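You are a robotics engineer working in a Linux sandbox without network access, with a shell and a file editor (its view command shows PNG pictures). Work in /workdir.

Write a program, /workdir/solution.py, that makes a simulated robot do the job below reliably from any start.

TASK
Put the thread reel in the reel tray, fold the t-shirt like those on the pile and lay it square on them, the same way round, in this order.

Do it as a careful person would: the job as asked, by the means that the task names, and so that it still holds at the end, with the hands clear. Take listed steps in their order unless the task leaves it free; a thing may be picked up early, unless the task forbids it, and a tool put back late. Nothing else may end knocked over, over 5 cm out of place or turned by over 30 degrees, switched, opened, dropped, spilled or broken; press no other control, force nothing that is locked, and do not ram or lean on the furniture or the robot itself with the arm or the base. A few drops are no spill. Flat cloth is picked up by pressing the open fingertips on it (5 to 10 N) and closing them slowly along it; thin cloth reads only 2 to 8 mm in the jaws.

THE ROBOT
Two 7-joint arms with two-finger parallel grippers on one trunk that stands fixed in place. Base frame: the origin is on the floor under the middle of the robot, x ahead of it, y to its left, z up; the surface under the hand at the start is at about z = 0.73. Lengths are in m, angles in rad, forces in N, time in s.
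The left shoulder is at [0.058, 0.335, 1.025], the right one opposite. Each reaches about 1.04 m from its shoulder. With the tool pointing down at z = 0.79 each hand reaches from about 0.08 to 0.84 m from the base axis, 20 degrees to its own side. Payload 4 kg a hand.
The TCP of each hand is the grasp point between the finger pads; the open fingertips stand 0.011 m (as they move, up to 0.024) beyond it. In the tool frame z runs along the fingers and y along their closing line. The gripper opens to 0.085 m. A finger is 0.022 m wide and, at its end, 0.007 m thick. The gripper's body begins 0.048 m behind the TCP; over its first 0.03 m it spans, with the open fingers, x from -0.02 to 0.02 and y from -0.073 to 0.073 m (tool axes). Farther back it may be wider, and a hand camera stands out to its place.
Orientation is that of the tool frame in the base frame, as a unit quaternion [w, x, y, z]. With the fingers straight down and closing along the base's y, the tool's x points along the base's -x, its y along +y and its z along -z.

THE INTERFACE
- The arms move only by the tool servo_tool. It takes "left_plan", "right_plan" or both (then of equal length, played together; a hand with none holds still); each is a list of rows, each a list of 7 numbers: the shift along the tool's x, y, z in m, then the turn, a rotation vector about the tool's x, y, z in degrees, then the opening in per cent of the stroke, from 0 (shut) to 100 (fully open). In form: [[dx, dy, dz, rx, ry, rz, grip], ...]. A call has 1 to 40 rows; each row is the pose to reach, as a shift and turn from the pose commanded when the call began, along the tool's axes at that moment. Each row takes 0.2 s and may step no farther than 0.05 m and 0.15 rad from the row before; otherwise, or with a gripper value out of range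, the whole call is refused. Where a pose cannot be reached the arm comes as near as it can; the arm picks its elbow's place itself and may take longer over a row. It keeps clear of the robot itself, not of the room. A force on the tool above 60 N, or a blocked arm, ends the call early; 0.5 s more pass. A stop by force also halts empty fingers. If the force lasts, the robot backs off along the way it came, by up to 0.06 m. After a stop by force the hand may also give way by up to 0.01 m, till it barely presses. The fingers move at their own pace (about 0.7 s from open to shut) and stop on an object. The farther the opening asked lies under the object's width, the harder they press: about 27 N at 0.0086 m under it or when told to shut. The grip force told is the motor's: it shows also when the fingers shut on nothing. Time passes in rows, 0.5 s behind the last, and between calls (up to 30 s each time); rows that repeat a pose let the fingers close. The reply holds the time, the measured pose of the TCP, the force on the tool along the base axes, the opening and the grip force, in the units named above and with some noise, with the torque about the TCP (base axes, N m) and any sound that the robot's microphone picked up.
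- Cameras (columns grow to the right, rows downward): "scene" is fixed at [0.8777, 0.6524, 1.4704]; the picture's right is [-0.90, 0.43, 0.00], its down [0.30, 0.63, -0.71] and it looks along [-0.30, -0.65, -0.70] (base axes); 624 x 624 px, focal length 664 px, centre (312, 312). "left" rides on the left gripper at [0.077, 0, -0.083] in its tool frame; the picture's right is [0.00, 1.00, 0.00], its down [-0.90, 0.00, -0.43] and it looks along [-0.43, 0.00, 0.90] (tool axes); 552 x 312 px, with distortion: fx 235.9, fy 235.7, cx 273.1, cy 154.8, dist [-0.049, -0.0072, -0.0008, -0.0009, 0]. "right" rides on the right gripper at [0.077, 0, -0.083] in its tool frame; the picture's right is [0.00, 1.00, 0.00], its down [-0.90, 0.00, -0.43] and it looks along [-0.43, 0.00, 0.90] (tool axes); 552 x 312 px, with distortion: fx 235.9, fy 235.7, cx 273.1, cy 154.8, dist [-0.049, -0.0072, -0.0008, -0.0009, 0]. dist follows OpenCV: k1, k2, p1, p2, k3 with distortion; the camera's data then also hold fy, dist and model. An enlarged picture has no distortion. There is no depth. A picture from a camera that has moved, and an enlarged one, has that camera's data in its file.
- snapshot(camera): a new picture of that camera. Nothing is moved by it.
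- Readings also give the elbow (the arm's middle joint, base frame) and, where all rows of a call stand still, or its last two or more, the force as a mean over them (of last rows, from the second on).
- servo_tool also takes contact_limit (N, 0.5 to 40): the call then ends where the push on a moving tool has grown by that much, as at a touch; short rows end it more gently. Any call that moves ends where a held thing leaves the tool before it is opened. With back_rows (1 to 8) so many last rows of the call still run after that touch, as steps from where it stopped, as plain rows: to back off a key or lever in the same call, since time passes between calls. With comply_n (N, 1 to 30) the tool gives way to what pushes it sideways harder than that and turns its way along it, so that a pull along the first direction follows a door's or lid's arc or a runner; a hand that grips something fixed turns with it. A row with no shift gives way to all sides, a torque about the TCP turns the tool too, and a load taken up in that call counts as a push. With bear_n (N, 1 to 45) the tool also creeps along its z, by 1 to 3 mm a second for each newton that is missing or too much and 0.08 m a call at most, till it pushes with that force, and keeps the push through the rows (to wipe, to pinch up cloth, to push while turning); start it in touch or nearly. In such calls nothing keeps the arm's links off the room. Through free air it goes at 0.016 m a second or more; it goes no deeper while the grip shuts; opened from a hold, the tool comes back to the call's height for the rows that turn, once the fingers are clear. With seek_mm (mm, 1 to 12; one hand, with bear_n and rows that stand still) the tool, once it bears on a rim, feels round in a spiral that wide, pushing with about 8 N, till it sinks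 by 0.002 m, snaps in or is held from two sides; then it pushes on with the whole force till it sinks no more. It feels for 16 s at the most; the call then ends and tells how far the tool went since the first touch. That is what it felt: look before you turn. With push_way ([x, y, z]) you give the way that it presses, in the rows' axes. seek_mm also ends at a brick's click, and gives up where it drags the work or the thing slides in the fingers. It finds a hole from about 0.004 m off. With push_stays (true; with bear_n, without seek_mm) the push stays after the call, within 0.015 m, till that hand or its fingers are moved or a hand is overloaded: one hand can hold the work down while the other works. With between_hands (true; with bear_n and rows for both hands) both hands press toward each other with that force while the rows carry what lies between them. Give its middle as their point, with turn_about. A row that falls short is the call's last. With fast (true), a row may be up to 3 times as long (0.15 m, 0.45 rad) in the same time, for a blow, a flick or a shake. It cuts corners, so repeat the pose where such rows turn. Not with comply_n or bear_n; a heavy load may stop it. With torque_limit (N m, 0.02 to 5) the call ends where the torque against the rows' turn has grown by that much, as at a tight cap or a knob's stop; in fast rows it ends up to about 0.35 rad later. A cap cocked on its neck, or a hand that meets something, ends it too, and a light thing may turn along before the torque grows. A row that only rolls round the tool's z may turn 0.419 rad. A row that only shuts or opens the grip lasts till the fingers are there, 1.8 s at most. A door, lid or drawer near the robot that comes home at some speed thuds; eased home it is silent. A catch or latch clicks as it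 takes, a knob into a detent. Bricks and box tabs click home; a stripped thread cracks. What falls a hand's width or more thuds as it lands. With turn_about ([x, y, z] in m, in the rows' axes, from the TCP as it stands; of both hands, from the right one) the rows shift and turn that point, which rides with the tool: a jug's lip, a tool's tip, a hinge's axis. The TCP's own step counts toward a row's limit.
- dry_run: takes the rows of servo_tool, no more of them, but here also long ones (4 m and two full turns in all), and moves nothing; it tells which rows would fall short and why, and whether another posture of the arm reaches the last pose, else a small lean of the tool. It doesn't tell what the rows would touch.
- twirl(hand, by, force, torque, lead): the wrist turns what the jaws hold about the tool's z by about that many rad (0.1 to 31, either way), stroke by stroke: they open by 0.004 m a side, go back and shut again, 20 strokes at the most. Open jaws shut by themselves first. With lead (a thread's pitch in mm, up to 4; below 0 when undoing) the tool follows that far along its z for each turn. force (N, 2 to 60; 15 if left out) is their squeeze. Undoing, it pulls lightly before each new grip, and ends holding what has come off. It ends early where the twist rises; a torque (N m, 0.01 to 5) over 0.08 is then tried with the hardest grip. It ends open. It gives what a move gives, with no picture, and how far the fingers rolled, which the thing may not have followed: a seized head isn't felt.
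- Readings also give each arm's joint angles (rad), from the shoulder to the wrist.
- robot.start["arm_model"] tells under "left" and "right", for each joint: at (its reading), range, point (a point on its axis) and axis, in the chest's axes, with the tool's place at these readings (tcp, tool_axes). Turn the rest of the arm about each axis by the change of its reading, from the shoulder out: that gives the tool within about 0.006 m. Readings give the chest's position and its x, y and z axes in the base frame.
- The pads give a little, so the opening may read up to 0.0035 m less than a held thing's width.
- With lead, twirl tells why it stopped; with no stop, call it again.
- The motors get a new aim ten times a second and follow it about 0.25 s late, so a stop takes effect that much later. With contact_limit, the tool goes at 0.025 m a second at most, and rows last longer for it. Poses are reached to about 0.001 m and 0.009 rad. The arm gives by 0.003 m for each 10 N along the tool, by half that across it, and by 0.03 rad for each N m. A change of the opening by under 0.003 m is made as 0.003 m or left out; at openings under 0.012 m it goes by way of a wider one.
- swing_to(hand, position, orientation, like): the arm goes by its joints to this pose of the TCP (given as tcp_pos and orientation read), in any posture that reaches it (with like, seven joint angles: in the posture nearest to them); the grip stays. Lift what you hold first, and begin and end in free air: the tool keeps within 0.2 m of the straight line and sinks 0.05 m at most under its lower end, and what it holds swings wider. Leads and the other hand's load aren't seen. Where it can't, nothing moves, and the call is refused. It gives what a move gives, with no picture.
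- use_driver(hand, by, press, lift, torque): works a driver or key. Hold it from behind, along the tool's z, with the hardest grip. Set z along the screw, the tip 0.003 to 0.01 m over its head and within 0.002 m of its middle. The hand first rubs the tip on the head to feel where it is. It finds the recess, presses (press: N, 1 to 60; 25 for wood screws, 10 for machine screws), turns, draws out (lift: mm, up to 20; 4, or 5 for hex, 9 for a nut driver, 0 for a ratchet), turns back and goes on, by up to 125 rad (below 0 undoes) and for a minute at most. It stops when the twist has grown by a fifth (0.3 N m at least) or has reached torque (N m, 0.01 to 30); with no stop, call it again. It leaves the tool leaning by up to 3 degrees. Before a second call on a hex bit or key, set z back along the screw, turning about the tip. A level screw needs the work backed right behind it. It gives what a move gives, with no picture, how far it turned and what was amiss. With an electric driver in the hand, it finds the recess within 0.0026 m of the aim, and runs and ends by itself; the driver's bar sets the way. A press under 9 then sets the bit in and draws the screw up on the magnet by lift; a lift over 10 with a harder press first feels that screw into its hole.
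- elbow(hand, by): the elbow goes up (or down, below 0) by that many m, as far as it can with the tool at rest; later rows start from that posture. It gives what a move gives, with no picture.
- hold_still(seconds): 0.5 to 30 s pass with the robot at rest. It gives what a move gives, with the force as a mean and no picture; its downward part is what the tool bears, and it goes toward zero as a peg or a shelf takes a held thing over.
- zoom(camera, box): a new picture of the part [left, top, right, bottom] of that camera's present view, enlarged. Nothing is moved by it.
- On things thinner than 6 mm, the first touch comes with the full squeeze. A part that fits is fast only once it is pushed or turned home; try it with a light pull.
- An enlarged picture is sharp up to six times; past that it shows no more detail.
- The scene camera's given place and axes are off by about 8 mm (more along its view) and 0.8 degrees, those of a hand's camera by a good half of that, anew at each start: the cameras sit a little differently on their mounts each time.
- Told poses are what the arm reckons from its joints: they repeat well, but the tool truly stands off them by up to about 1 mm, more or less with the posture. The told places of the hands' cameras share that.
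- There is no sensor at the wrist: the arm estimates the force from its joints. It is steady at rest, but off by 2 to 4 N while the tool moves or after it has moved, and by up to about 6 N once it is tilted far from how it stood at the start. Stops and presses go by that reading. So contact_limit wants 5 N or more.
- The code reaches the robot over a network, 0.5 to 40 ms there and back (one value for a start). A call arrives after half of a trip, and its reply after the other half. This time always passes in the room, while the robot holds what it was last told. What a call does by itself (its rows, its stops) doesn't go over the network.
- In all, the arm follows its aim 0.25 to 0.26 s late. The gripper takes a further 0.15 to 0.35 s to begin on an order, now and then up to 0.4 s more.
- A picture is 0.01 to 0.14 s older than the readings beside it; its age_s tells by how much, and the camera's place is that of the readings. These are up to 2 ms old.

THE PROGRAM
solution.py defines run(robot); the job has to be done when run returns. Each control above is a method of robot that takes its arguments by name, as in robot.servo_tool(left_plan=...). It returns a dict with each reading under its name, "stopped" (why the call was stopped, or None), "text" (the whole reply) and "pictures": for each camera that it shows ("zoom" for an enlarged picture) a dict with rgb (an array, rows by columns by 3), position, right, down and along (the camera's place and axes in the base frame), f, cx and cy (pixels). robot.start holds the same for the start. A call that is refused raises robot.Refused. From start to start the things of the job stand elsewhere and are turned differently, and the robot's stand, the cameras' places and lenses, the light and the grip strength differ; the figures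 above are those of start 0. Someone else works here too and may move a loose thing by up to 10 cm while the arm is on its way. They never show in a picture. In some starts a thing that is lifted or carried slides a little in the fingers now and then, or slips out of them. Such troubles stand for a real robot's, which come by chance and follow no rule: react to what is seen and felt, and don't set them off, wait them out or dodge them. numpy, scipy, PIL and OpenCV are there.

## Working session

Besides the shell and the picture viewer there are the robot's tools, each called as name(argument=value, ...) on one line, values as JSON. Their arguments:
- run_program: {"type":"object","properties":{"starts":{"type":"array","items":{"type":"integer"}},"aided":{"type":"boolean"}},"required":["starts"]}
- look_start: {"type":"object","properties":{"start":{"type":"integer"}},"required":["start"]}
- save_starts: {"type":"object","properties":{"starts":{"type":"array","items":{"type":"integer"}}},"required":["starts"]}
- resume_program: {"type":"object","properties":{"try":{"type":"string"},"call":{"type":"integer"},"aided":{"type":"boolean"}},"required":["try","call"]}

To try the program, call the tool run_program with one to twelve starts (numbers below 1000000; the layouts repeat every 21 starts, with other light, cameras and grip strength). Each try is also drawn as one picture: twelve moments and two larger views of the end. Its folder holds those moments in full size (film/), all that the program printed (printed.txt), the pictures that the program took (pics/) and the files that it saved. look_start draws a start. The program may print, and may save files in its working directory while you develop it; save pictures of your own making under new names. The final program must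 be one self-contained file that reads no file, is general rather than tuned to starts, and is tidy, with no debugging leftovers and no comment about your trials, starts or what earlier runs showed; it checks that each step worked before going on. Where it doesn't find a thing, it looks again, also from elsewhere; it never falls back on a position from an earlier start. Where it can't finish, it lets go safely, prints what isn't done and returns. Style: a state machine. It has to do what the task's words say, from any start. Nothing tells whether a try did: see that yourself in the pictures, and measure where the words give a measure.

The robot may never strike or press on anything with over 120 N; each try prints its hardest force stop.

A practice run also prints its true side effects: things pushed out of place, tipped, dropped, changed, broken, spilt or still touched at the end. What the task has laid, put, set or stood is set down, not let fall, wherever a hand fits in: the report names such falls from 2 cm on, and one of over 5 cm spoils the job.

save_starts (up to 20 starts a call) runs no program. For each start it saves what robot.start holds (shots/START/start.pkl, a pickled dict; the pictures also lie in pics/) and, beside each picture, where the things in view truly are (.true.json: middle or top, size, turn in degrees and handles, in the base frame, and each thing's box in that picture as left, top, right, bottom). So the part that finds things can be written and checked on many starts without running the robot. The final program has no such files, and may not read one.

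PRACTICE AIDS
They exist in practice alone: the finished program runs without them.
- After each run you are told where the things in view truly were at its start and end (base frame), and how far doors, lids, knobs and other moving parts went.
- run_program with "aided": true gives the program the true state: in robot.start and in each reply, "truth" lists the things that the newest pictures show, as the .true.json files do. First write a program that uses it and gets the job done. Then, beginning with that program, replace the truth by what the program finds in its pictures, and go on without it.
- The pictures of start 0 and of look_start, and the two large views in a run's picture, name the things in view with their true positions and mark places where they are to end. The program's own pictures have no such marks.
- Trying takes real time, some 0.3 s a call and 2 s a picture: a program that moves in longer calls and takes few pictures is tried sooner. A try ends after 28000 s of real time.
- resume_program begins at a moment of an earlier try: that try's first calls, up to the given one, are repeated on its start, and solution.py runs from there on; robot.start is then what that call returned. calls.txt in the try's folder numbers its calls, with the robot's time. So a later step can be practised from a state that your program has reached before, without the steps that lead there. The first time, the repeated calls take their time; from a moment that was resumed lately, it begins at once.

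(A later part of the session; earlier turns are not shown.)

```bash
cd /workdir/dev && cat p3_job.py
```

```text
# ---------------------------------------------------------------- the job

REEL_REACH = 0.9
REEL_GRIP = 0.018                 # the opening asked for round the reel
CARRY = 0.06
HELD_CLOTH = 0.0006               # the least that the jaws read on cloth
HELD_PACKET = 0.005               # and on a corner of the packet with all its layers
SLEEVE_PIN, HEM_PIN = (0.257, 0.194), (0.016, 0.1165)
MOST_VISITS = 7


class State(Enum):
    SURVEY = auto()
    FIND_REEL = auto()
    GRASP_REEL = auto()
    PLACE_REEL = auto()
    CHECK_REEL = auto()
    CHECK_SIDES = auto()
    FOLD_SIDE = auto()
    FOLD_HEM = auto()
    CHECK_PACKET = auto()
    TURN_PACKET = auto()
    LIFT_PACKET = auto()
    LAY_PACKET = auto()
    CHECK_PILE = auto()
    DONE = auto()


AFTER_MISHAP = {                  # any other state is simply tried again
    State.GRASP_REEL: State.FIND_REEL,
    State.PLACE_REEL: State.FIND_REEL,
    State.CHECK_REEL: State.FIND_REEL,
    State.FOLD_SIDE: State.CHECK_SIDES,
    State.FOLD_HEM: State.CHECK_SIDES,
    State.TURN_PACKET: State.CHECK_PACKET,
    State.LIFT_PACKET: State.CHECK_PACKET,
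    State.LAY_PACKET: State.CHECK_PILE,
}
DONE_AFTER = {
    "the reel is not in its tray": State.CHECK_REEL,
    "the shirt is not folded": State.FOLD_HEM,
    "the shirt is not square on the pile": State.CHECK_PILE,
}


@dataclass(frozen=True, eq=False)
class Pinch:
    """A grip on cloth: one fingertip holds it down at `pin` while the other comes in along `inward`."""
    pin: np.ndarray
    inward: np.ndarray
    yaw: float
    lean: np.ndarray
    opening: float

    def pose(self, opening, height):
        """The hand at this opening, with its lower fingertip this high above the pin."""
        pose = Pose(self.pin, self.yaw, self.lean, opening)
        across, closing, fingers = pose.rotation().T
        shift = -closing * np.sign(closing @ self.inward) * opening / 2
        shift[2] = height + abs(closing[2]) * (opening / 2 + 0.007) + abs(across[2]) * 0.011
        return pose.shifted(shift + fingers * 1.7 * opening ** 2)       # open fingers are shorter


@dataclass(frozen=True)
class Abreast:
    """Two shut hands that hold an edge side by side, `v` from its middle, their wrists leaning apart."""
    v: float
    yaw: float
    apart: float

    def pose(self, hand, frame, u, height, pitch):
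        side = SIDE[hand]
        lean = pitch * direction(frame.heading) - self.apart * side * direction(frame.heading + 90)
        return Pose(frame.at(u, self.v * side, height), frame.heading + self.yaw * side, lean, 0.0)

    def ways(self, frame, stations):
        """For both hands, the poses at stations given as u, height and pitch."""
        return {hand: [self.pose(hand, frame, *station) for station in stations] for hand in HANDS}


def reach(hand, xy):
    return np.linalg.norm(np.asarray(xy)[:2] - SHOULDER[hand][:2])


def reel_pose(hand, xy, height, lean, opening):
    """The hand leaning away from its shoulder, with its grasp point this high above a place."""
    outward = bearing(point(xy, 0) - SHOULDER[hand])
    pose = Pose(point(xy, TABLE + height), outward + 180 * SIDE[hand], direction(outward) * lean, opening)
    return pose.shifted(pose.rotation()[:, 2] * TCP_TO_TIP)


class Job:
    def __init__(self, robot):
        self.robot = robot
        self.arms = Arms(robot)
        self.visits = Counter()
        self.mount = {hand: np.zeros(6) for hand in HANDS}
        self.shirt = self.pile = self.packet = None
        self.reel = self.tray = None
        self.upright = True
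        self.carrier = self.relay = self.lean = None
        self.side = self.pins = None
        self.folded = ()
        self.tucks = 0
        self.corners = None

    # ------------------------------------------------------------ looking

    def view(self, hand, reply=None):
        picture = (reply or self.robot.snapshot(camera=hand))["pictures"][hand]
        return View(picture, hand, (*self.arms.measured(hand), self.arms.opening(hand)), self.mount[hand])

    def look(self, xy, height):
        """A picture from above a place."""
        hand = "left" if xy[1] > 0.2 else "right"
        self.arms.park(OTHER[hand])
        self.arms.rise([hand], CLEAR)
        self.arms.move({hand: [looking_down(hand, xy, height)]}, rest=1)
        return self.view(hand)

    def note_reel(self, view):
        """Books the reel's place if the view shows it."""
        for upright, finder in ((True, find_upright_reel), (False, find_lying_reel)):
            place = finder(view)
            if place is not None:
                self.reel, self.upright = place, upright
                return True
        return False

    def measure(self, finder, xy, name):
        """The whole blob of a thing near a place, seen from straight above it."""
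        for height in (0.33, 0.42, 0.33, 0.42):
            blob = finder(self.look(xy, height))
            if blob and blob.whole and np.linalg.norm(blob.centre - xy) < 0.03:
                return blob
            xy = blob.centre if blob else xy + [0.05, 0]
        raise Mishap(f"the {name} was not found")

    # ------------------------------------------------------------ survey

    def survey(self):
        """Finds everything, and learns from the shirt's outline how the hands' cameras sit."""
        again = self.visits[State.SURVEY] - 1
        views = [self.view(hand, None if again else self.robot.start) for hand in HANDS]
        self.arms.rise(HANDS, CLEAR)
        x = 0.643 + 0.03 * again * (-1) ** again
        self.arms.move({hand: [looking_down(hand, (x, 0.21 * SIDE[hand]), 0.42)] for hand in HANDS}, rest=1)
        views += [self.view(hand) for hand in HANDS]
        shirt, _, share = fit_shape(views, shirt_shape(), calibrate=True)
        if share < 0.85:
            raise Mishap("no flat shirt was made out")
        self.shirt = shirt
        self.mount = {view.hand: view.mount for view in views}
        for view in views:
            self.note_reel(view)
            tray, pile = find_tray(view), find_pile(view)
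            if tray and (tray.whole or self.tray is None):
                self.tray = tray.centre
            if pile and (pile.whole or self.pile is None):
                self.pile = fit_box(pile)
        if self.tray is None or self.pile is None:
            raise Mishap("the tray or the pile was not found")
        return State.FIND_REEL if self.reel is None else State.GRASP_REEL

    # ------------------------------------------------------------ the reel

    def find_reel(self):
        places = [] if self.reel is None else [self.reel]
        places += [np.array([x, y]) for y in (0.3, 0.0, -0.28) for x in (0.47, 0.72)]
        for place in places:
            if self.note_reel(self.look(place, 0.36)):
                return State.CHECK_REEL if np.linalg.norm(self.reel - self.tray) < 0.06 else State.GRASP_REEL
        raise Mishap("the reel was not found")

    def grasp_height(self):
        return 0.034 if self.upright else 0.028

    def plan_trip(self):
        """Picks the hand and its lean. Where no hand reaches both ends, the reel changes hands on the table."""
        self.carrier = min(HANDS, key=lambda hand: max(reach(hand, self.reel), reach(hand, self.tray)))
        self.relay = None
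        if max(reach(self.carrier, self.reel), reach(self.carrier, self.tray)) > REEL_REACH:
            self.carrier = min(HANDS, key=lambda hand: reach(hand, self.reel))
            self.relay = self.shirt.at(0.11, 0.2 * SIDE[self.carrier])[:2]
        ends = [self.reel, self.tray if self.relay is None else self.relay]
        self.lean = 38.0
        for end in sorted(ends, key=lambda end: reach(self.carrier, end)):
            pose = reel_pose(self.carrier, end, self.grasp_height(), self.lean, STROKE)
            self.lean = np.linalg.norm(pose.within_reach(self.carrier).lean)

    def over_reel(self, xy, lift, opening):
        return reel_pose(self.carrier, xy, self.grasp_height() + lift, self.lean, opening)

    def holds_reel(self):
        return 0.02 < self.arms.opening(self.carrier) < 0.056

    def grasp_reel(self):
        arms = self.arms
        for _ in range(4):
            self.plan_trip()
            hand, aimed = self.carrier, self.reel
            arms.park(OTHER[hand])
            arms.move({hand: [self.over_reel(aimed, lift, STROKE) for lift in (0.11, 0.06)]}, rest=1)
            if not self.note_reel(self.view(hand)):
                return State.FIND_REEL
            if np.linalg.norm(self.reel - aimed) < 0.012:
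                break
        else:
            raise Mishap("the reel's place is not steady")
        arms.move({hand: [self.over_reel(self.reel, lift, 0.07) for lift in (0.04, 0.0)]}, step=0.015)
        arms.set_opening([hand], REEL_GRIP, rest=2)
        if not self.holds_reel():
            raise Mishap("the fingers missed the reel")
        arms.move({hand: [self.over_reel(self.reel, CARRY, REEL_GRIP)]}, step=0.02)
        return State.PLACE_REEL

    def sight_tray(self):
        """Carries the reel up to the tray, and measures the tray from there."""
        hand = self.carrier
        for lift in (CARRY, CARRY, 0.14, 0.14, 0.22):
            outward = direction(bearing(point(self.tray, 0) - SHOULDER[hand]))[:2]
            self.arms.move({hand: [self.over_reel(self.tray - (0.06 + lift) * outward, lift, REEL_GRIP)]},
                           step=0.03, rest=1)
            tray = find_tray(self.view(hand))
            if tray:
                self.tray = tray.centre
                if tray.whole:
                    return
        raise Mishap("the tray was not found")

    def place_reel(self):
        arms, hand = self.arms, self.carrier
        if self.relay is None:
            self.sight_tray()
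        place = self.tray if self.relay is None else self.relay
        arms.move({hand: [self.over_reel(place, lift, REEL_GRIP) for lift in (CARRY, 0.03)]}, step=0.03)
        self.reel = place
        if not self.holds_reel():
            raise Mishap("the reel slipped from the fingers")
        arms.set_down(hand, self.over_reel(place, -0.006, REEL_GRIP))
        arms.set_opening([hand], arms.opening(hand) + 0.02, rest=2)
        arms.rise([hand], CLEAR)
        return State.CHECK_REEL if self.relay is None else State.GRASP_REEL

    def check_reel(self):
        tray = self.measure(find_tray, self.tray, "tray")
        self.tray = tray.centre
        if not self.note_reel(tray.view):
            return State.FIND_REEL
        inside = np.abs(fit_box(tray).frame.local(self.reel)).max() < 0.04
        return State.CHECK_SIDES if inside else State.GRASP_REEL

    # ------------------------------------------------------------ handling cloth

    def pinch(self, pinches, least=HELD_CLOTH):
        """Presses the open fingertips on the cloth and shuts them slowly along it."""
        arms = self.arms
        arms.move({hand: [grip.pose(grip.opening, height) for height in (0.07, 0.035, 0.008)]
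                   for hand, grip in pinches.items()})
        bearing_down = {"bear_n": 7.5}
        if len(pinches) == 1:
            (hand,) = pinches
            bearing_down["push_way"] = (arms.aim[hand][1].T @ -UP).tolist()
        arms.play({hand: [arms.pose[hand]] * 7 for hand in pinches}, **bearing_down)
        rows = {}
        for hand, grip in pinches.items():
            start = grip.pose(grip.opening, 0).tip
            openings = [*np.linspace(grip.opening, 0, 9)[1:], 0, 0]
            rows[hand] = [replace(arms.pose[hand].shifted(grip.pose(max(opening, least + 0.003), 0).tip - start),
                                  opening=opening) for opening in openings]
        arms.play(rows, **bearing_down)
        self.check_hold(pinches, least)

    def pinch_abreast(self, hold, frame, pitch, opening, height=0.0, least=HELD_CLOTH):
        """Pinches the edge at a frame's origin, after turning the hands while they are far apart."""
        self.arms.move({hand: [replace(hold.pose(hand, frame, 0, 0.16, pitch), opening=opening)
                               .shifted(0.1 * direction(90 * SIDE[hand]))] for hand in HANDS})
        poses = {hand: hold.pose(hand, frame, 0, height, pitch) for hand in HANDS}
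        self.pinch({hand: Pinch(pose.tip, direction(frame.heading), pose.yaw, pose.lean, opening)
                    for hand, pose in poses.items()}, least)

    def check_hold(self, hands, least=HELD_CLOTH):
        if min(self.arms.opening(hand) for hand in hands) < least:
            raise Mishap("a hand has no good hold on the cloth")

    def let_go(self, hands, opening, stroke):
        """Opens a little and strokes the pinched edge flat on the way out."""
        arms = self.arms
        arms.set_opening(hands, opening, rest=0)
        arms.move({hand: [arms.pose[hand].shifted(stroke), arms.pose[hand].shifted(stroke + 0.03 * UP)]
                   for hand in hands}, step=0.012)
        arms.rise(hands, CLEAR)

    # ------------------------------------------------------------ folding

    def check_sides(self):
        """Tells from the shirt's outline which side is still to fold, and where to take it."""
        again = self.visits[State.CHECK_SIDES] - 1
        view = self.look(self.shirt.at(0.174 + 0.003 * again * (-1) ** again, 0)[:2], 0.43)
        fits = {folded: fit_shape([view], shirt_shape(folded)) for folded in ((), (-1,), (-1, 1))}
        self.folded = max(fits, key=lambda folded: fits[folded][2])
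        shirt, blobs, share = fits[self.folded]
        if share < 0.6:
            raise Mishap("the shirt's outline was not made out")
        self.shirt = shirt
        u, v = shirt.local(np.vstack([blob.edge() for blob in blobs])).T
        for self.side in (-1, 1):
            far = "left" if self.side > 0 else "right"
            if self.side not in self.folded:
                self.pins = {hand: pin for hand, pin in ((far, SLEEVE_PIN), (OTHER[far], HEM_PIN))
                             if any(blob.covers(shirt.at(pin[0], self.side * pin[1])) for blob in blobs)}
                return State.FOLD_SIDE
            overhang = self.side * v - half_width(u)
            if overhang.max() > 0.025 and self.tucks < 3:
                outermost = overhang > overhang.max() - 0.003
                pin = max(u[outermost].mean(), HEM_PIN[0]), self.side * v[outermost].mean() - 0.017
                self.pins = {far if pin[0] > 0.12 else OTHER[far]: pin}
                self.tucks += 1
                return State.FOLD_SIDE
        return State.FOLD_HEM

    def fold_side(self):
        """One hand takes the sleeve, the other the hem's corner, and they turn the side over together."""
        shirt, side, pins = self.shirt, self.side, self.pins
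        if not pins:
            raise Mishap("the side of the shirt was not made out")
        inward = direction(shirt.heading - 90 * side)
        yaw = {hand: shirt.heading + 180 * SIDE[hand] for hand in pins}
        for hand in set(HANDS) - set(pins):
            self.arms.park(hand)
        self.pinch({hand: Pinch(shirt.at(u, side * v), inward, yaw[hand], 3 * inward, 0.032)
                    for hand, (u, v) in pins.items()})

        def on_arc(hand, angle):
            u, v = pins[hand]
            line = half_width(u) + (0.007 if u > 0.12 else -0.003 if self.folded else 0.002)
            along, up = (v - line) * direction(angle)[:2]
            lean = -20 * np.clip((angle - 60) / 120, 0, 1) * inward
            return Pose(shirt.at(u, side * (line + along), max(0.004 + 0.85 * up, 0.016)), yaw[hand], lean, 0.0)

        self.arms.move({hand: [on_arc(hand, angle) for angle in (15, 45, 70, 90, 110, 135, 160, 180)]
                        for hand in pins}, step=0.02)
        self.let_go(pins, 0.016, 0.028 * inward)
        return State.CHECK_SIDES

    def fold_hem(self):
        """Both hands take the hem, draw the shirt within easy reach and lay the hem at the neck."""
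        hold, start, span = Abreast(0.052, 240, 9), self.shirt.moved(0.02), 0.29
        self.pinch_abreast(hold, start, 4, 0.036, height=0.006)
        draw = np.clip(start.x - 0.3, 0.02, 0.12)
        self.arms.move(hold.ways(start, [(0, 0.02, 0), (-draw, 0.02, 0)]), step=0.015)

        def on_arc(angle):
            along, up = span / 2 * direction(angle)[:2]
            return span / 2 - along - draw, max(0.85 * up, 0.024), -20 * np.clip((angle - 60) / 120, 0, 1)

        self.arms.move(hold.ways(start, [on_arc(angle) for angle in (25, 50, 70, 90, 110, 130, 150, 165, 180)]),
                       step=0.02)
        self.packet = Box(self.shirt.moved(0.26 - draw), 0.165, 0.16)
        self.let_go(HANDS, 0.018, 0.025 * direction(start.heading) + 0.004 * UP)
        return State.CHECK_PACKET

    # ------------------------------------------------------------ onto the pile

    def check_packet(self):
        """Measures the pile and the packet. The packet's frame points from its fold to its collar."""
        self.pile = fit_box(self.measure(find_pile, self.pile.centre, "pile"))
        near = self.packet.centre
        blob = self.measure(lambda view: find_packet(view, near), near, "folded shirt")
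        packet = squared_to_fold(fit_box(blob, self.packet.frame.heading), blob)
        if max(abs(packet.length - self.pile.length), abs(packet.width - self.pile.width)) > 0.05:
            raise Mishap("the folded shirt is not like those on the pile")
        self.packet = packet
        return State.LIFT_PACKET if abs(wrapped(packet.frame.heading - 180)) < 15 else State.TURN_PACKET

    def turn_packet(self):
        """Presses two fingertips on the packet and slides it round, till its fold lies far."""
        arms, hand = self.arms, "right"
        start = replace(self.packet.frame, heading=wrapped(self.packet.frame.heading + 90) - 90)
        goal = Frame(0.55, max(0.0, self.pile.frame.y + 0.235, self.tray[1] + 0.15), -180.0)

        def pressing(frame, height):
            return Pose(frame.at(0.03 - self.packet.length / 2, 0, height), frame.heading, 0 * UP, STROKE)

        arms.move({hand: [pressing(start, 0.11)]}, turn=8)
        arms.move({hand: [pressing(start, 0.0)]})
        arms.play({hand: [arms.pose[hand]] * 5}, bear_n=4)
        height = arms.pose[hand].tip[2] - TABLE
        places = np.linspace([start.x, start.y], [goal.x, goal.y],
                             int(np.hypot(goal.x - start.x, goal.y - start.y) / 0.012) + 2)
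        turn = 1.03 * (goal.heading - start.heading)          # the cloth lags a little
        headings = start.heading + np.linspace(0, turn, int(abs(turn) / 7.3) + 2)
        frames = [Frame(x, y, start.heading) for x, y in places] + [replace(goal, heading=h) for h in headings]
        self.packet = replace(self.packet, frame=goal)
        arms.play({hand: [pressing(frame, height) for frame in frames]}, bear_n=4)
        arms.rise([hand], CLEAR)
        return State.CHECK_PACKET

    def lift_packet(self):
        """Pinches all layers at both shoulders, so that nothing can open, and lifts the packet till it hangs."""
        end = self.packet.frame.moved(self.packet.length / 2 - 0.033)
        end = replace(end, heading=wrapped(end.heading + 180))
        hold = Abreast(self.packet.width / 2 - 0.023, 220, 17)
        self.pinch_abreast(hold, end, 14, 0.048, least=HELD_PACKET)
        self.corners = replace(hold, v=hold.v + 0.004)
        arc = [(0.1 * (1 - direction(angle)[0]), 0.008 + 0.148 * direction(angle)[1], 14 - angle / 9)
               for angle in (10, 30, 50, 70, 90)]
        self.arms.move(self.corners.ways(end, arc + [(0.08, 0.21, -5)]), step=0.02)
        self.check_hold(HANDS)
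        return State.LAY_PACKET

    def lay_packet(self):
        """Brushes the hanging fold over the pile's near edge and draws the packet on till it lies."""
        pile = self.pile.frame
        near, end = -self.pile.length / 2, self.packet.length / 2 - 0.05
        self.arms.move(self.corners.ways(pile, [(near - 0.05, 0.21, -10)]), step=0.02, rest=2)
        self.check_hold(HANDS)
        way = [(near - 0.05, 0.165), (near, 0.155), (near + 0.05, 0.135),
               (end - 0.033, 0.105), (end - 0.011, 0.08), (end, 0.062)]
        self.arms.move(self.corners.ways(pile, [(u, height, -15) for u, height in way]), step=0.012)
        self.let_go(HANDS, 0.025, 0.04 * direction(pile.heading))
        return State.CHECK_PILE

    def check_pile(self):
        """The print has to show on top, with nothing standing far out from the pile as it was."""
        blob = self.measure(lambda view: find_pile(view, STACK_HEIGHT), self.pile.centre, "pile")
        overhang = np.abs(self.pile.frame.local(blob.edge())) - self.pile.corners().max(axis=0)
        if np.percentile(overhang.max(axis=1), 97) > 0.025:
            raise Mishap("the shirt stands out from the pile")
        return State.DONE

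    # ------------------------------------------------------------ the state machine

    def withdraw(self):
        """Sets down whatever a hand holds, lets go of it and parks both arms."""
        arms = self.arms
        for hand in HANDS:
            pose = arms.pose[hand]
            if pose.opening < 0.02 and arms.opening(hand) > pose.opening + HELD_CLOTH and arms.push(hand) < 4:
                with suppress(Mishap):
                    arms.set_down(hand, pose.shifted(UP * (TABLE + 0.01 - pose.tip[2])))
        with suppress(Mishap):
            arms.move({hand: [replace(arms.pose[hand], opening=min(arms.opening(hand) + 0.02, STROKE))]
                       for hand in HANDS}, rest=1)
        for hand in HANDS:
            with suppress(Mishap):
                arms.rise([hand], CLEAR + 0.03)
        for hand in sorted(HANDS, key=lambda hand: -SIDE[hand] * arms.pose[hand].tip[1]):
            with suppress(Mishap):
                arms.unwind(hand)

    def run(self, state=State.SURVEY):
        while state is not State.DONE and self.visits[state] < MOST_VISITS:
            self.visits[state] += 1
            try:
                state = getattr(self, state.name.lower())()
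            except Mishap as mishap:
                print(f"{state.name}: {mishap}")
                self.withdraw()
                state = AFTER_MISHAP.get(state, state)
        if state is not State.DONE:
            self.withdraw()
            print("Not done:", "; ".join(part for part, last in DONE_AFTER.items() if state.value <= last.value))


def run(robot):
    Job(robot).run()
```

```bash
cd /workdir/dev && cat log.py dev.sh mk.sh summ.sh last.py sheet.py t4.py off.py; ls /workdir /workdir/dev
```

```text
# ======== dev logger
import pickle as _pk, base64 as _b64
np.set_printoptions(precision=3,suppress=True,linewidth=200)
ZOOM=set(); RESUME=None; SCENE=None
class Spy:
    def __init__(s,r):
        s.r=r; s.start=r.start; s.Refused=r.Refused; s.n=0; s.state=''; s.job=None; s.last=r.start
        s.scene=SCENE or {k:v for k,v in r.start['pictures']['scene'].items() if k!='rgb'}
    def truth(s,L,names=('yellow t-shirt',)):
        for t in L.get('truth',[]):
            if t['name'] in names and 'own_corners' in t: print('      T own',[c for c in t['own_corners']],'neck',t['neck'],'top',t['top_z'],'corners',t['corners'],{k:v for k,v in t.items() if k not in('own_corners','neck','corners','top_z','name','centre','box')})
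    def zoomat(s,c,half):
        pic={k:np.array(v) for k,v in s.scene.items()}
        d=np.array(c)-pic['position']; z=d@pic['along']
        u=pic['cx']+pic['f']*(d@pic['right'])/z; v=pic['cy']+pic['f']*(d@pic['down'])/z; r=min(311,half*pic['f']/z)
        u=np.clip(u,r,624-r); v=np.clip(v,r,624-r); s.n+=1
        s.truth(s.r.zoom(camera='scene',box=[int(u-r),int(v-r),int(u+r),int(v+r)]))
    def servo_tool(s,**kw):
        s.last=L=s.r.servo_tool(**kw); s.n+=1
        hs=[h for h in HANDS if h+'_plan' in kw]; out=[]
        for h in hs:
            p,R=s.job.arms.aim[h]; w,x,y,z=L[h+'_orientation']; Rm=Rotation.from_quat([x,y,z,w]).as_matrix(); tip=np.array(L[h+'_tcp_pos'])+Rm[:,2]*0.024
            out.append(f"| {h[0]} {tip} e{np.linalg.norm(L[h+'_tcp_pos']-p)*1000:.0f}/{np.degrees(Rotation.from_matrix(Rm.T@R).magnitude()):.0f} F{L[h+'_contact_force'][2]:.0f} o{L[h+'_opening']*1000:.1f} q{','.join('%.1f'%q for q in L[h+'_joint angles'])} E{L[h+'_elbow'][2]:.2f}")
        print(f"[{s.n}] t={L['clock']:.0f} n{len(kw[hs[0]+'_plan'])}",*[k for k in kw if 'plan' not in k][:1],L['stopped'] or '',*[l[:160] for l in L['text'].split('\n') if not l.startswith(('left_','right_','clock','chest','left joints','right joints'))],*out)
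        tips=[np.array(L[h+'_tcp_pos']) for h in hs]
        if s.state in ZOOM and min(t[2] for t in tips)<(1.0 if s.state in('lay_packet','lift_packet') else 0.83) and len(kw[hs[0]+'_plan'])>13:
            c=np.mean(tips,0); c[2]=(c[2]+0.73)/2; s.zoomat(c,0.17 if len(hs)>1 else 0.15)
        return L
    def snapshot(s,**kw):
        L=s.r.snapshot(**kw); s.n+=1; print(f'[{s.n}] snap',kw['camera'])
        if s.state.startswith('check'): s.truth(L)
        if s.state=='check_pile': s.zoomat([*s.job.pile.centre,0.77],0.14)
        return L
    def __getattr__(s,k):
        def f(**kw):
            s.n+=1; L=getattr(s.r,k)(**kw); print(f'[{s.n}]',k,kw,L['text'][:150].replace('\n',' '),[(L[h+'_joint angles'],L[h+'_elbow']) for h in HANDS]); return L
        return f
def _wrap(name):
    f=getattr(Job,name)
    def g(j):
        j.robot.state=name; print('==',name,'after call',j.robot.n)
        d={k:v for k,v in j.__dict__.items() if k not in('robot','arms','visits','corners')}
        enc=lambda v: ('F',v.x,v.y,v.heading) if isinstance(v,Frame) else ('B',enc(v.frame),v.length,v.width) if isinstance(v,Box) else v
        _pk.dump((name,{k:enc(v) for k,v in d.items()},{h:(p.tip,p.yaw,p.lean,p.opening) for h,p in j.arms.pose.items()},j.robot.scene),open(f'state_{j.robot.n:03d}_{name}.pkl','wb'))
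        try: r=f(j)
        except Mishap as m: print('   MISHAP',m); raise
        fr=lambda F: f'({F.x:.3f},{F.y:.3f},{F.heading:.1f})'
        bx=lambda b: f'{fr(b.frame)} {b.length:.3f}x{b.width:.3f}'
        if name=='survey': print('   shirt',fr(j.shirt),'pile',bx(j.pile),'tray',j.tray,'reel',j.reel,j.upright)
        if name in('grasp_reel','check_reel'): print('   reel',j.reel,j.upright,'tray',j.tray,j.carrier,j.lean,j.relay)
        if name=='check_packet': print('   packet',bx(j.packet),'pile',bx(j.pile))
        if name=='check_sides': print('   shirt',fr(j.shirt),'folded',j.folded,'next',r.name,j.side,j.pins)
        return r
    setattr(Job,name,g)
for _s in State:
    if _s is not State.DONE: _wrap(_s.name.lower())
_fs=fit_shape
def fit_shape(views,shape,calibrate=False):
    F,blobs,share=_fs(views,shape,calibrate)
    e=F.local(np.vstack([b.edge() for b in blobs]))
    print('     share %.2f'%share,*([[int(1000*np.max(sg*e[(e[:,0]>a)&(e[:,0]<a+.04),1],initial=0)) for a in np.arange(0,.33,.04)] for sg in (1,-1)] if share>.8 else []))
    return F,blobs,share
_m=Job.measure
def _measure(j,finder,xy,name):
    b=_m(j,finder,xy,name)
    if j.robot.state=='check_pile':
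        e=j.pile.frame.local(b.edge()); x=fit_box(b)
        print('   top',j.pile.frame.local(x.centre),'%.1f %.3fx%.3f'%(x.frame.heading-j.pile.frame.heading,x.length,x.width),'extent',e.min(0),e.max(0),'over %.3f'%np.percentile((np.abs(e)-j.pile.corners().max(0)).max(1),97))
    return b
Job.measure=_measure
def run(robot):
    global SCENE
    if RESUME: name,d,poses,SCENE=_pk.loads(_b64.b64decode(RESUME))
    spy=Spy(robot); j=Job(spy); spy.job=j
    if not RESUME:
        j.run(); print('-'*1); return
    dec=lambda v: Frame(*v[1:]) if isinstance(v,tuple) and v[:1]==('F',) else Box(dec(v[1]),*v[2:]) if isinstance(v,tuple) and v[:1]==('B',) else v
    j.__dict__.update({k:dec(v) for k,v in d.items()})
    for h in HANDS: j.arms._adopt_reading(h,Pose(*poses[h]))
    j.run(State[name.upper()]); print('-'*1)
#!/bin/bash
# dev.sh "zoomstates" [statefile] [extra.py]
cd /workdir/dev; cat p1_motion.py p2_vision.py p3_job.py $3 log.py > /workdir/solution.py
echo "ZOOM=set('$1'.split(','))" >> /workdir/solution.py
[ -n "$2" ] && echo "RESUME='$(base64 -w0 $2)'" >> /workdir/solution.py
python3 -m py_compile /workdir/solution.py; date
#!/bin/bash
cd /workdir/dev; cat "$@" > /workdir/solution.py; python3 -m py_compile /workdir/solution.py; date
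#!/bin/bash
for r in /workdir/runs/$1*; do echo "#### $(basename $r)"; grep -h "MISHAP\|Not done\|Traceback\|Error\|   top\|   packet\|out of reach\|left the\|slip\|slid\|sound\|elbow\|swing_to\|stopped" $r/printed.txt | grep -v "contact_limit stopped" | cut -c1-${2:-200}; grep '^      T' $r/printed.txt | tail -1 | sed 's/.*neck/   neck/' | cut -c1-220; done
import sys,glob
from PIL import Image, ImageDraw
# last.py run1,run2 nhand nzoom : last hand pics and last zooms of each run, a row each
runs=sys.argv[1].split(','); nh=int(sys.argv[2]); nz=int(sys.argv[3]); H=312
rows=[]
for r in runs:
    d=glob.glob(f'/workdir/runs/{r}')[0]
    hs=sorted(glob.glob(d+'/pics/*left.png')+glob.glob(d+'/pics/*right.png')); zs=sorted(glob.glob(d+'/pics/*zoom.png'))
    row=[]
    for f in (hs[-nh:] if nh else [])+(zs[-nz:] if nz else []):
        im=Image.open(f).convert('RGB'); im=im.crop((150,0,402,230)).resize((342,H),Image.LANCZOS) if 'zoom' not in f else im.resize((H,H),Image.LANCZOS)
        ImageDraw.Draw(im).text((3,3),r+' '+f.split('/')[-1][:-4],fill=(255,0,255)); row.append(im)
    rows.append(row)
W=Image.new('RGB',(max(sum(i.width for i in r) for r in rows),H*len(rows)))
for j,r in enumerate(rows):
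    x=0
    for im in r: W.paste(im,(x,j*H)); x+=im.width
W.save('/workdir/pics/s.jpg',quality=88); print(W.size)
import sys,glob,os
from PIL import Image, ImageDraw
run=sys.argv[1]; pat=sys.argv[2] if len(sys.argv)>2 else 'zoom'; size=int(sys.argv[3]) if len(sys.argv)>3 else 480; cols=int(sys.argv[4]) if len(sys.argv)>4 else 3
d=glob.glob(f'/workdir/runs/{run}*')[0]
fs=sorted(f for p in pat.split(',') for f in glob.glob(f'{d}/pics/*{p}*.png')+glob.glob(f'{d}/*{p}*.png')+glob.glob(f'{d}/*{p}*.jpg') if not os.path.basename(f).startswith('000'))
if len(sys.argv)>5: fs=eval('fs['+sys.argv[5]+']')
ims=[Image.open(f).convert('RGB') for f in fs]
ims=[im.resize((size,int(size*im.height/im.width)),Image.LANCZOS) for im in ims]
H=max(im.height for im in ims)
W=Image.new('RGB',(size*cols,H*((len(ims)+cols-1)//cols)))
for j,(f,im) in enumerate(zip(fs,ims)):
    ImageDraw.Draw(im).text((3,3),os.path.basename(f),fill=(255,0,255))
    W.paste(im,((j%cols)*size,(j//cols)*H))
W.save('/workdir/pics/s.jpg',quality=88); print(W.size,len(fs))
exec(open('/workdir/dev/off.py').read())
import sys
tiles=[]
for path,h in [a.split(':') for a in sys.argv[1:]]:
    h=float(h); v=loadview('/workdir/runs/'+path)
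    b=[b for b in v.blobs(v.cloth(),h) if b.whole][0]; box=fit_box(b)
    g=np.dstack(np.meshgrid(np.linspace(.125,-.125,400),np.linspace(.125,-.125,400),indexing='ij'))+box.centre
    px=v.pixels(np.dstack([g,np.full(g.shape[:2],TABLE+h)])).astype(np.float32)
    im=cv2.remap(v.picture['rgb'],px[...,0],px[...,1],cv2.INTER_CUBIC)
    c=np.array([box.frame.at(*p)[:2] for p in box.corners()])
    cv2.polylines(im,[((box.centre+.125-c)[:,::-1]*1600).astype(np.int32)],True,(255,0,255),1)
    cv2.putText(im,f'{path[:11]} {box.frame.heading:.1f}',(3,14),0,.5,(0,0,255))
    tiles.append(im); print(path,box)
Image.fromarray(np.hstack(tiles)).save('/workdir/pics/s.jpg',quality=90)
import sys,json,glob,pickle
sys.path.insert(0,'/workdir/dev')
from truth import truth
from PIL import Image
for f in ['p1_motion.py','p2_vision.py']: exec(open('/workdir/dev/'+f).read())
CT=np.array([[0,1,0],[-0.9032,0,-0.4292],[-0.4292,0,0.9032]]).T
def loadview(path,opening=0.085,mount=None):
    p=json.load(open(path.replace('.png','.json'))); p['rgb']=np.array(Image.open(path).convert('RGB'))
    hand='left' if 'left' in path else 'right' if 'right' in path else None
    tool=None
    if hand:
        A=np.array([p[k] for k in ('right','down','along')]).T; R=A@CT.T
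        tool=(np.array(p['position'])-R@np.array([0.077,0,-0.083]),R,opening)
    return View(p,hand,tool,np.zeros(6) if mount is None else mount)
/workdir:
__pycache__
dev
pics
runs
shots
solution.py
start0

/workdir/dev:
col.py
dev.sh
e1.py
e2.py
e3.py
e4.py
e5.py
last.py
lib.py
log.py
mk.sh
off.py
p1_motion.py
p2_vision.py
p3_job.py
p3_old_foldgrip.py
p3_v2.py
sheet.py
summ.sh
t1.py
t2.py
t3.py
t4.py
truth.py
vis.py
x1.py
```

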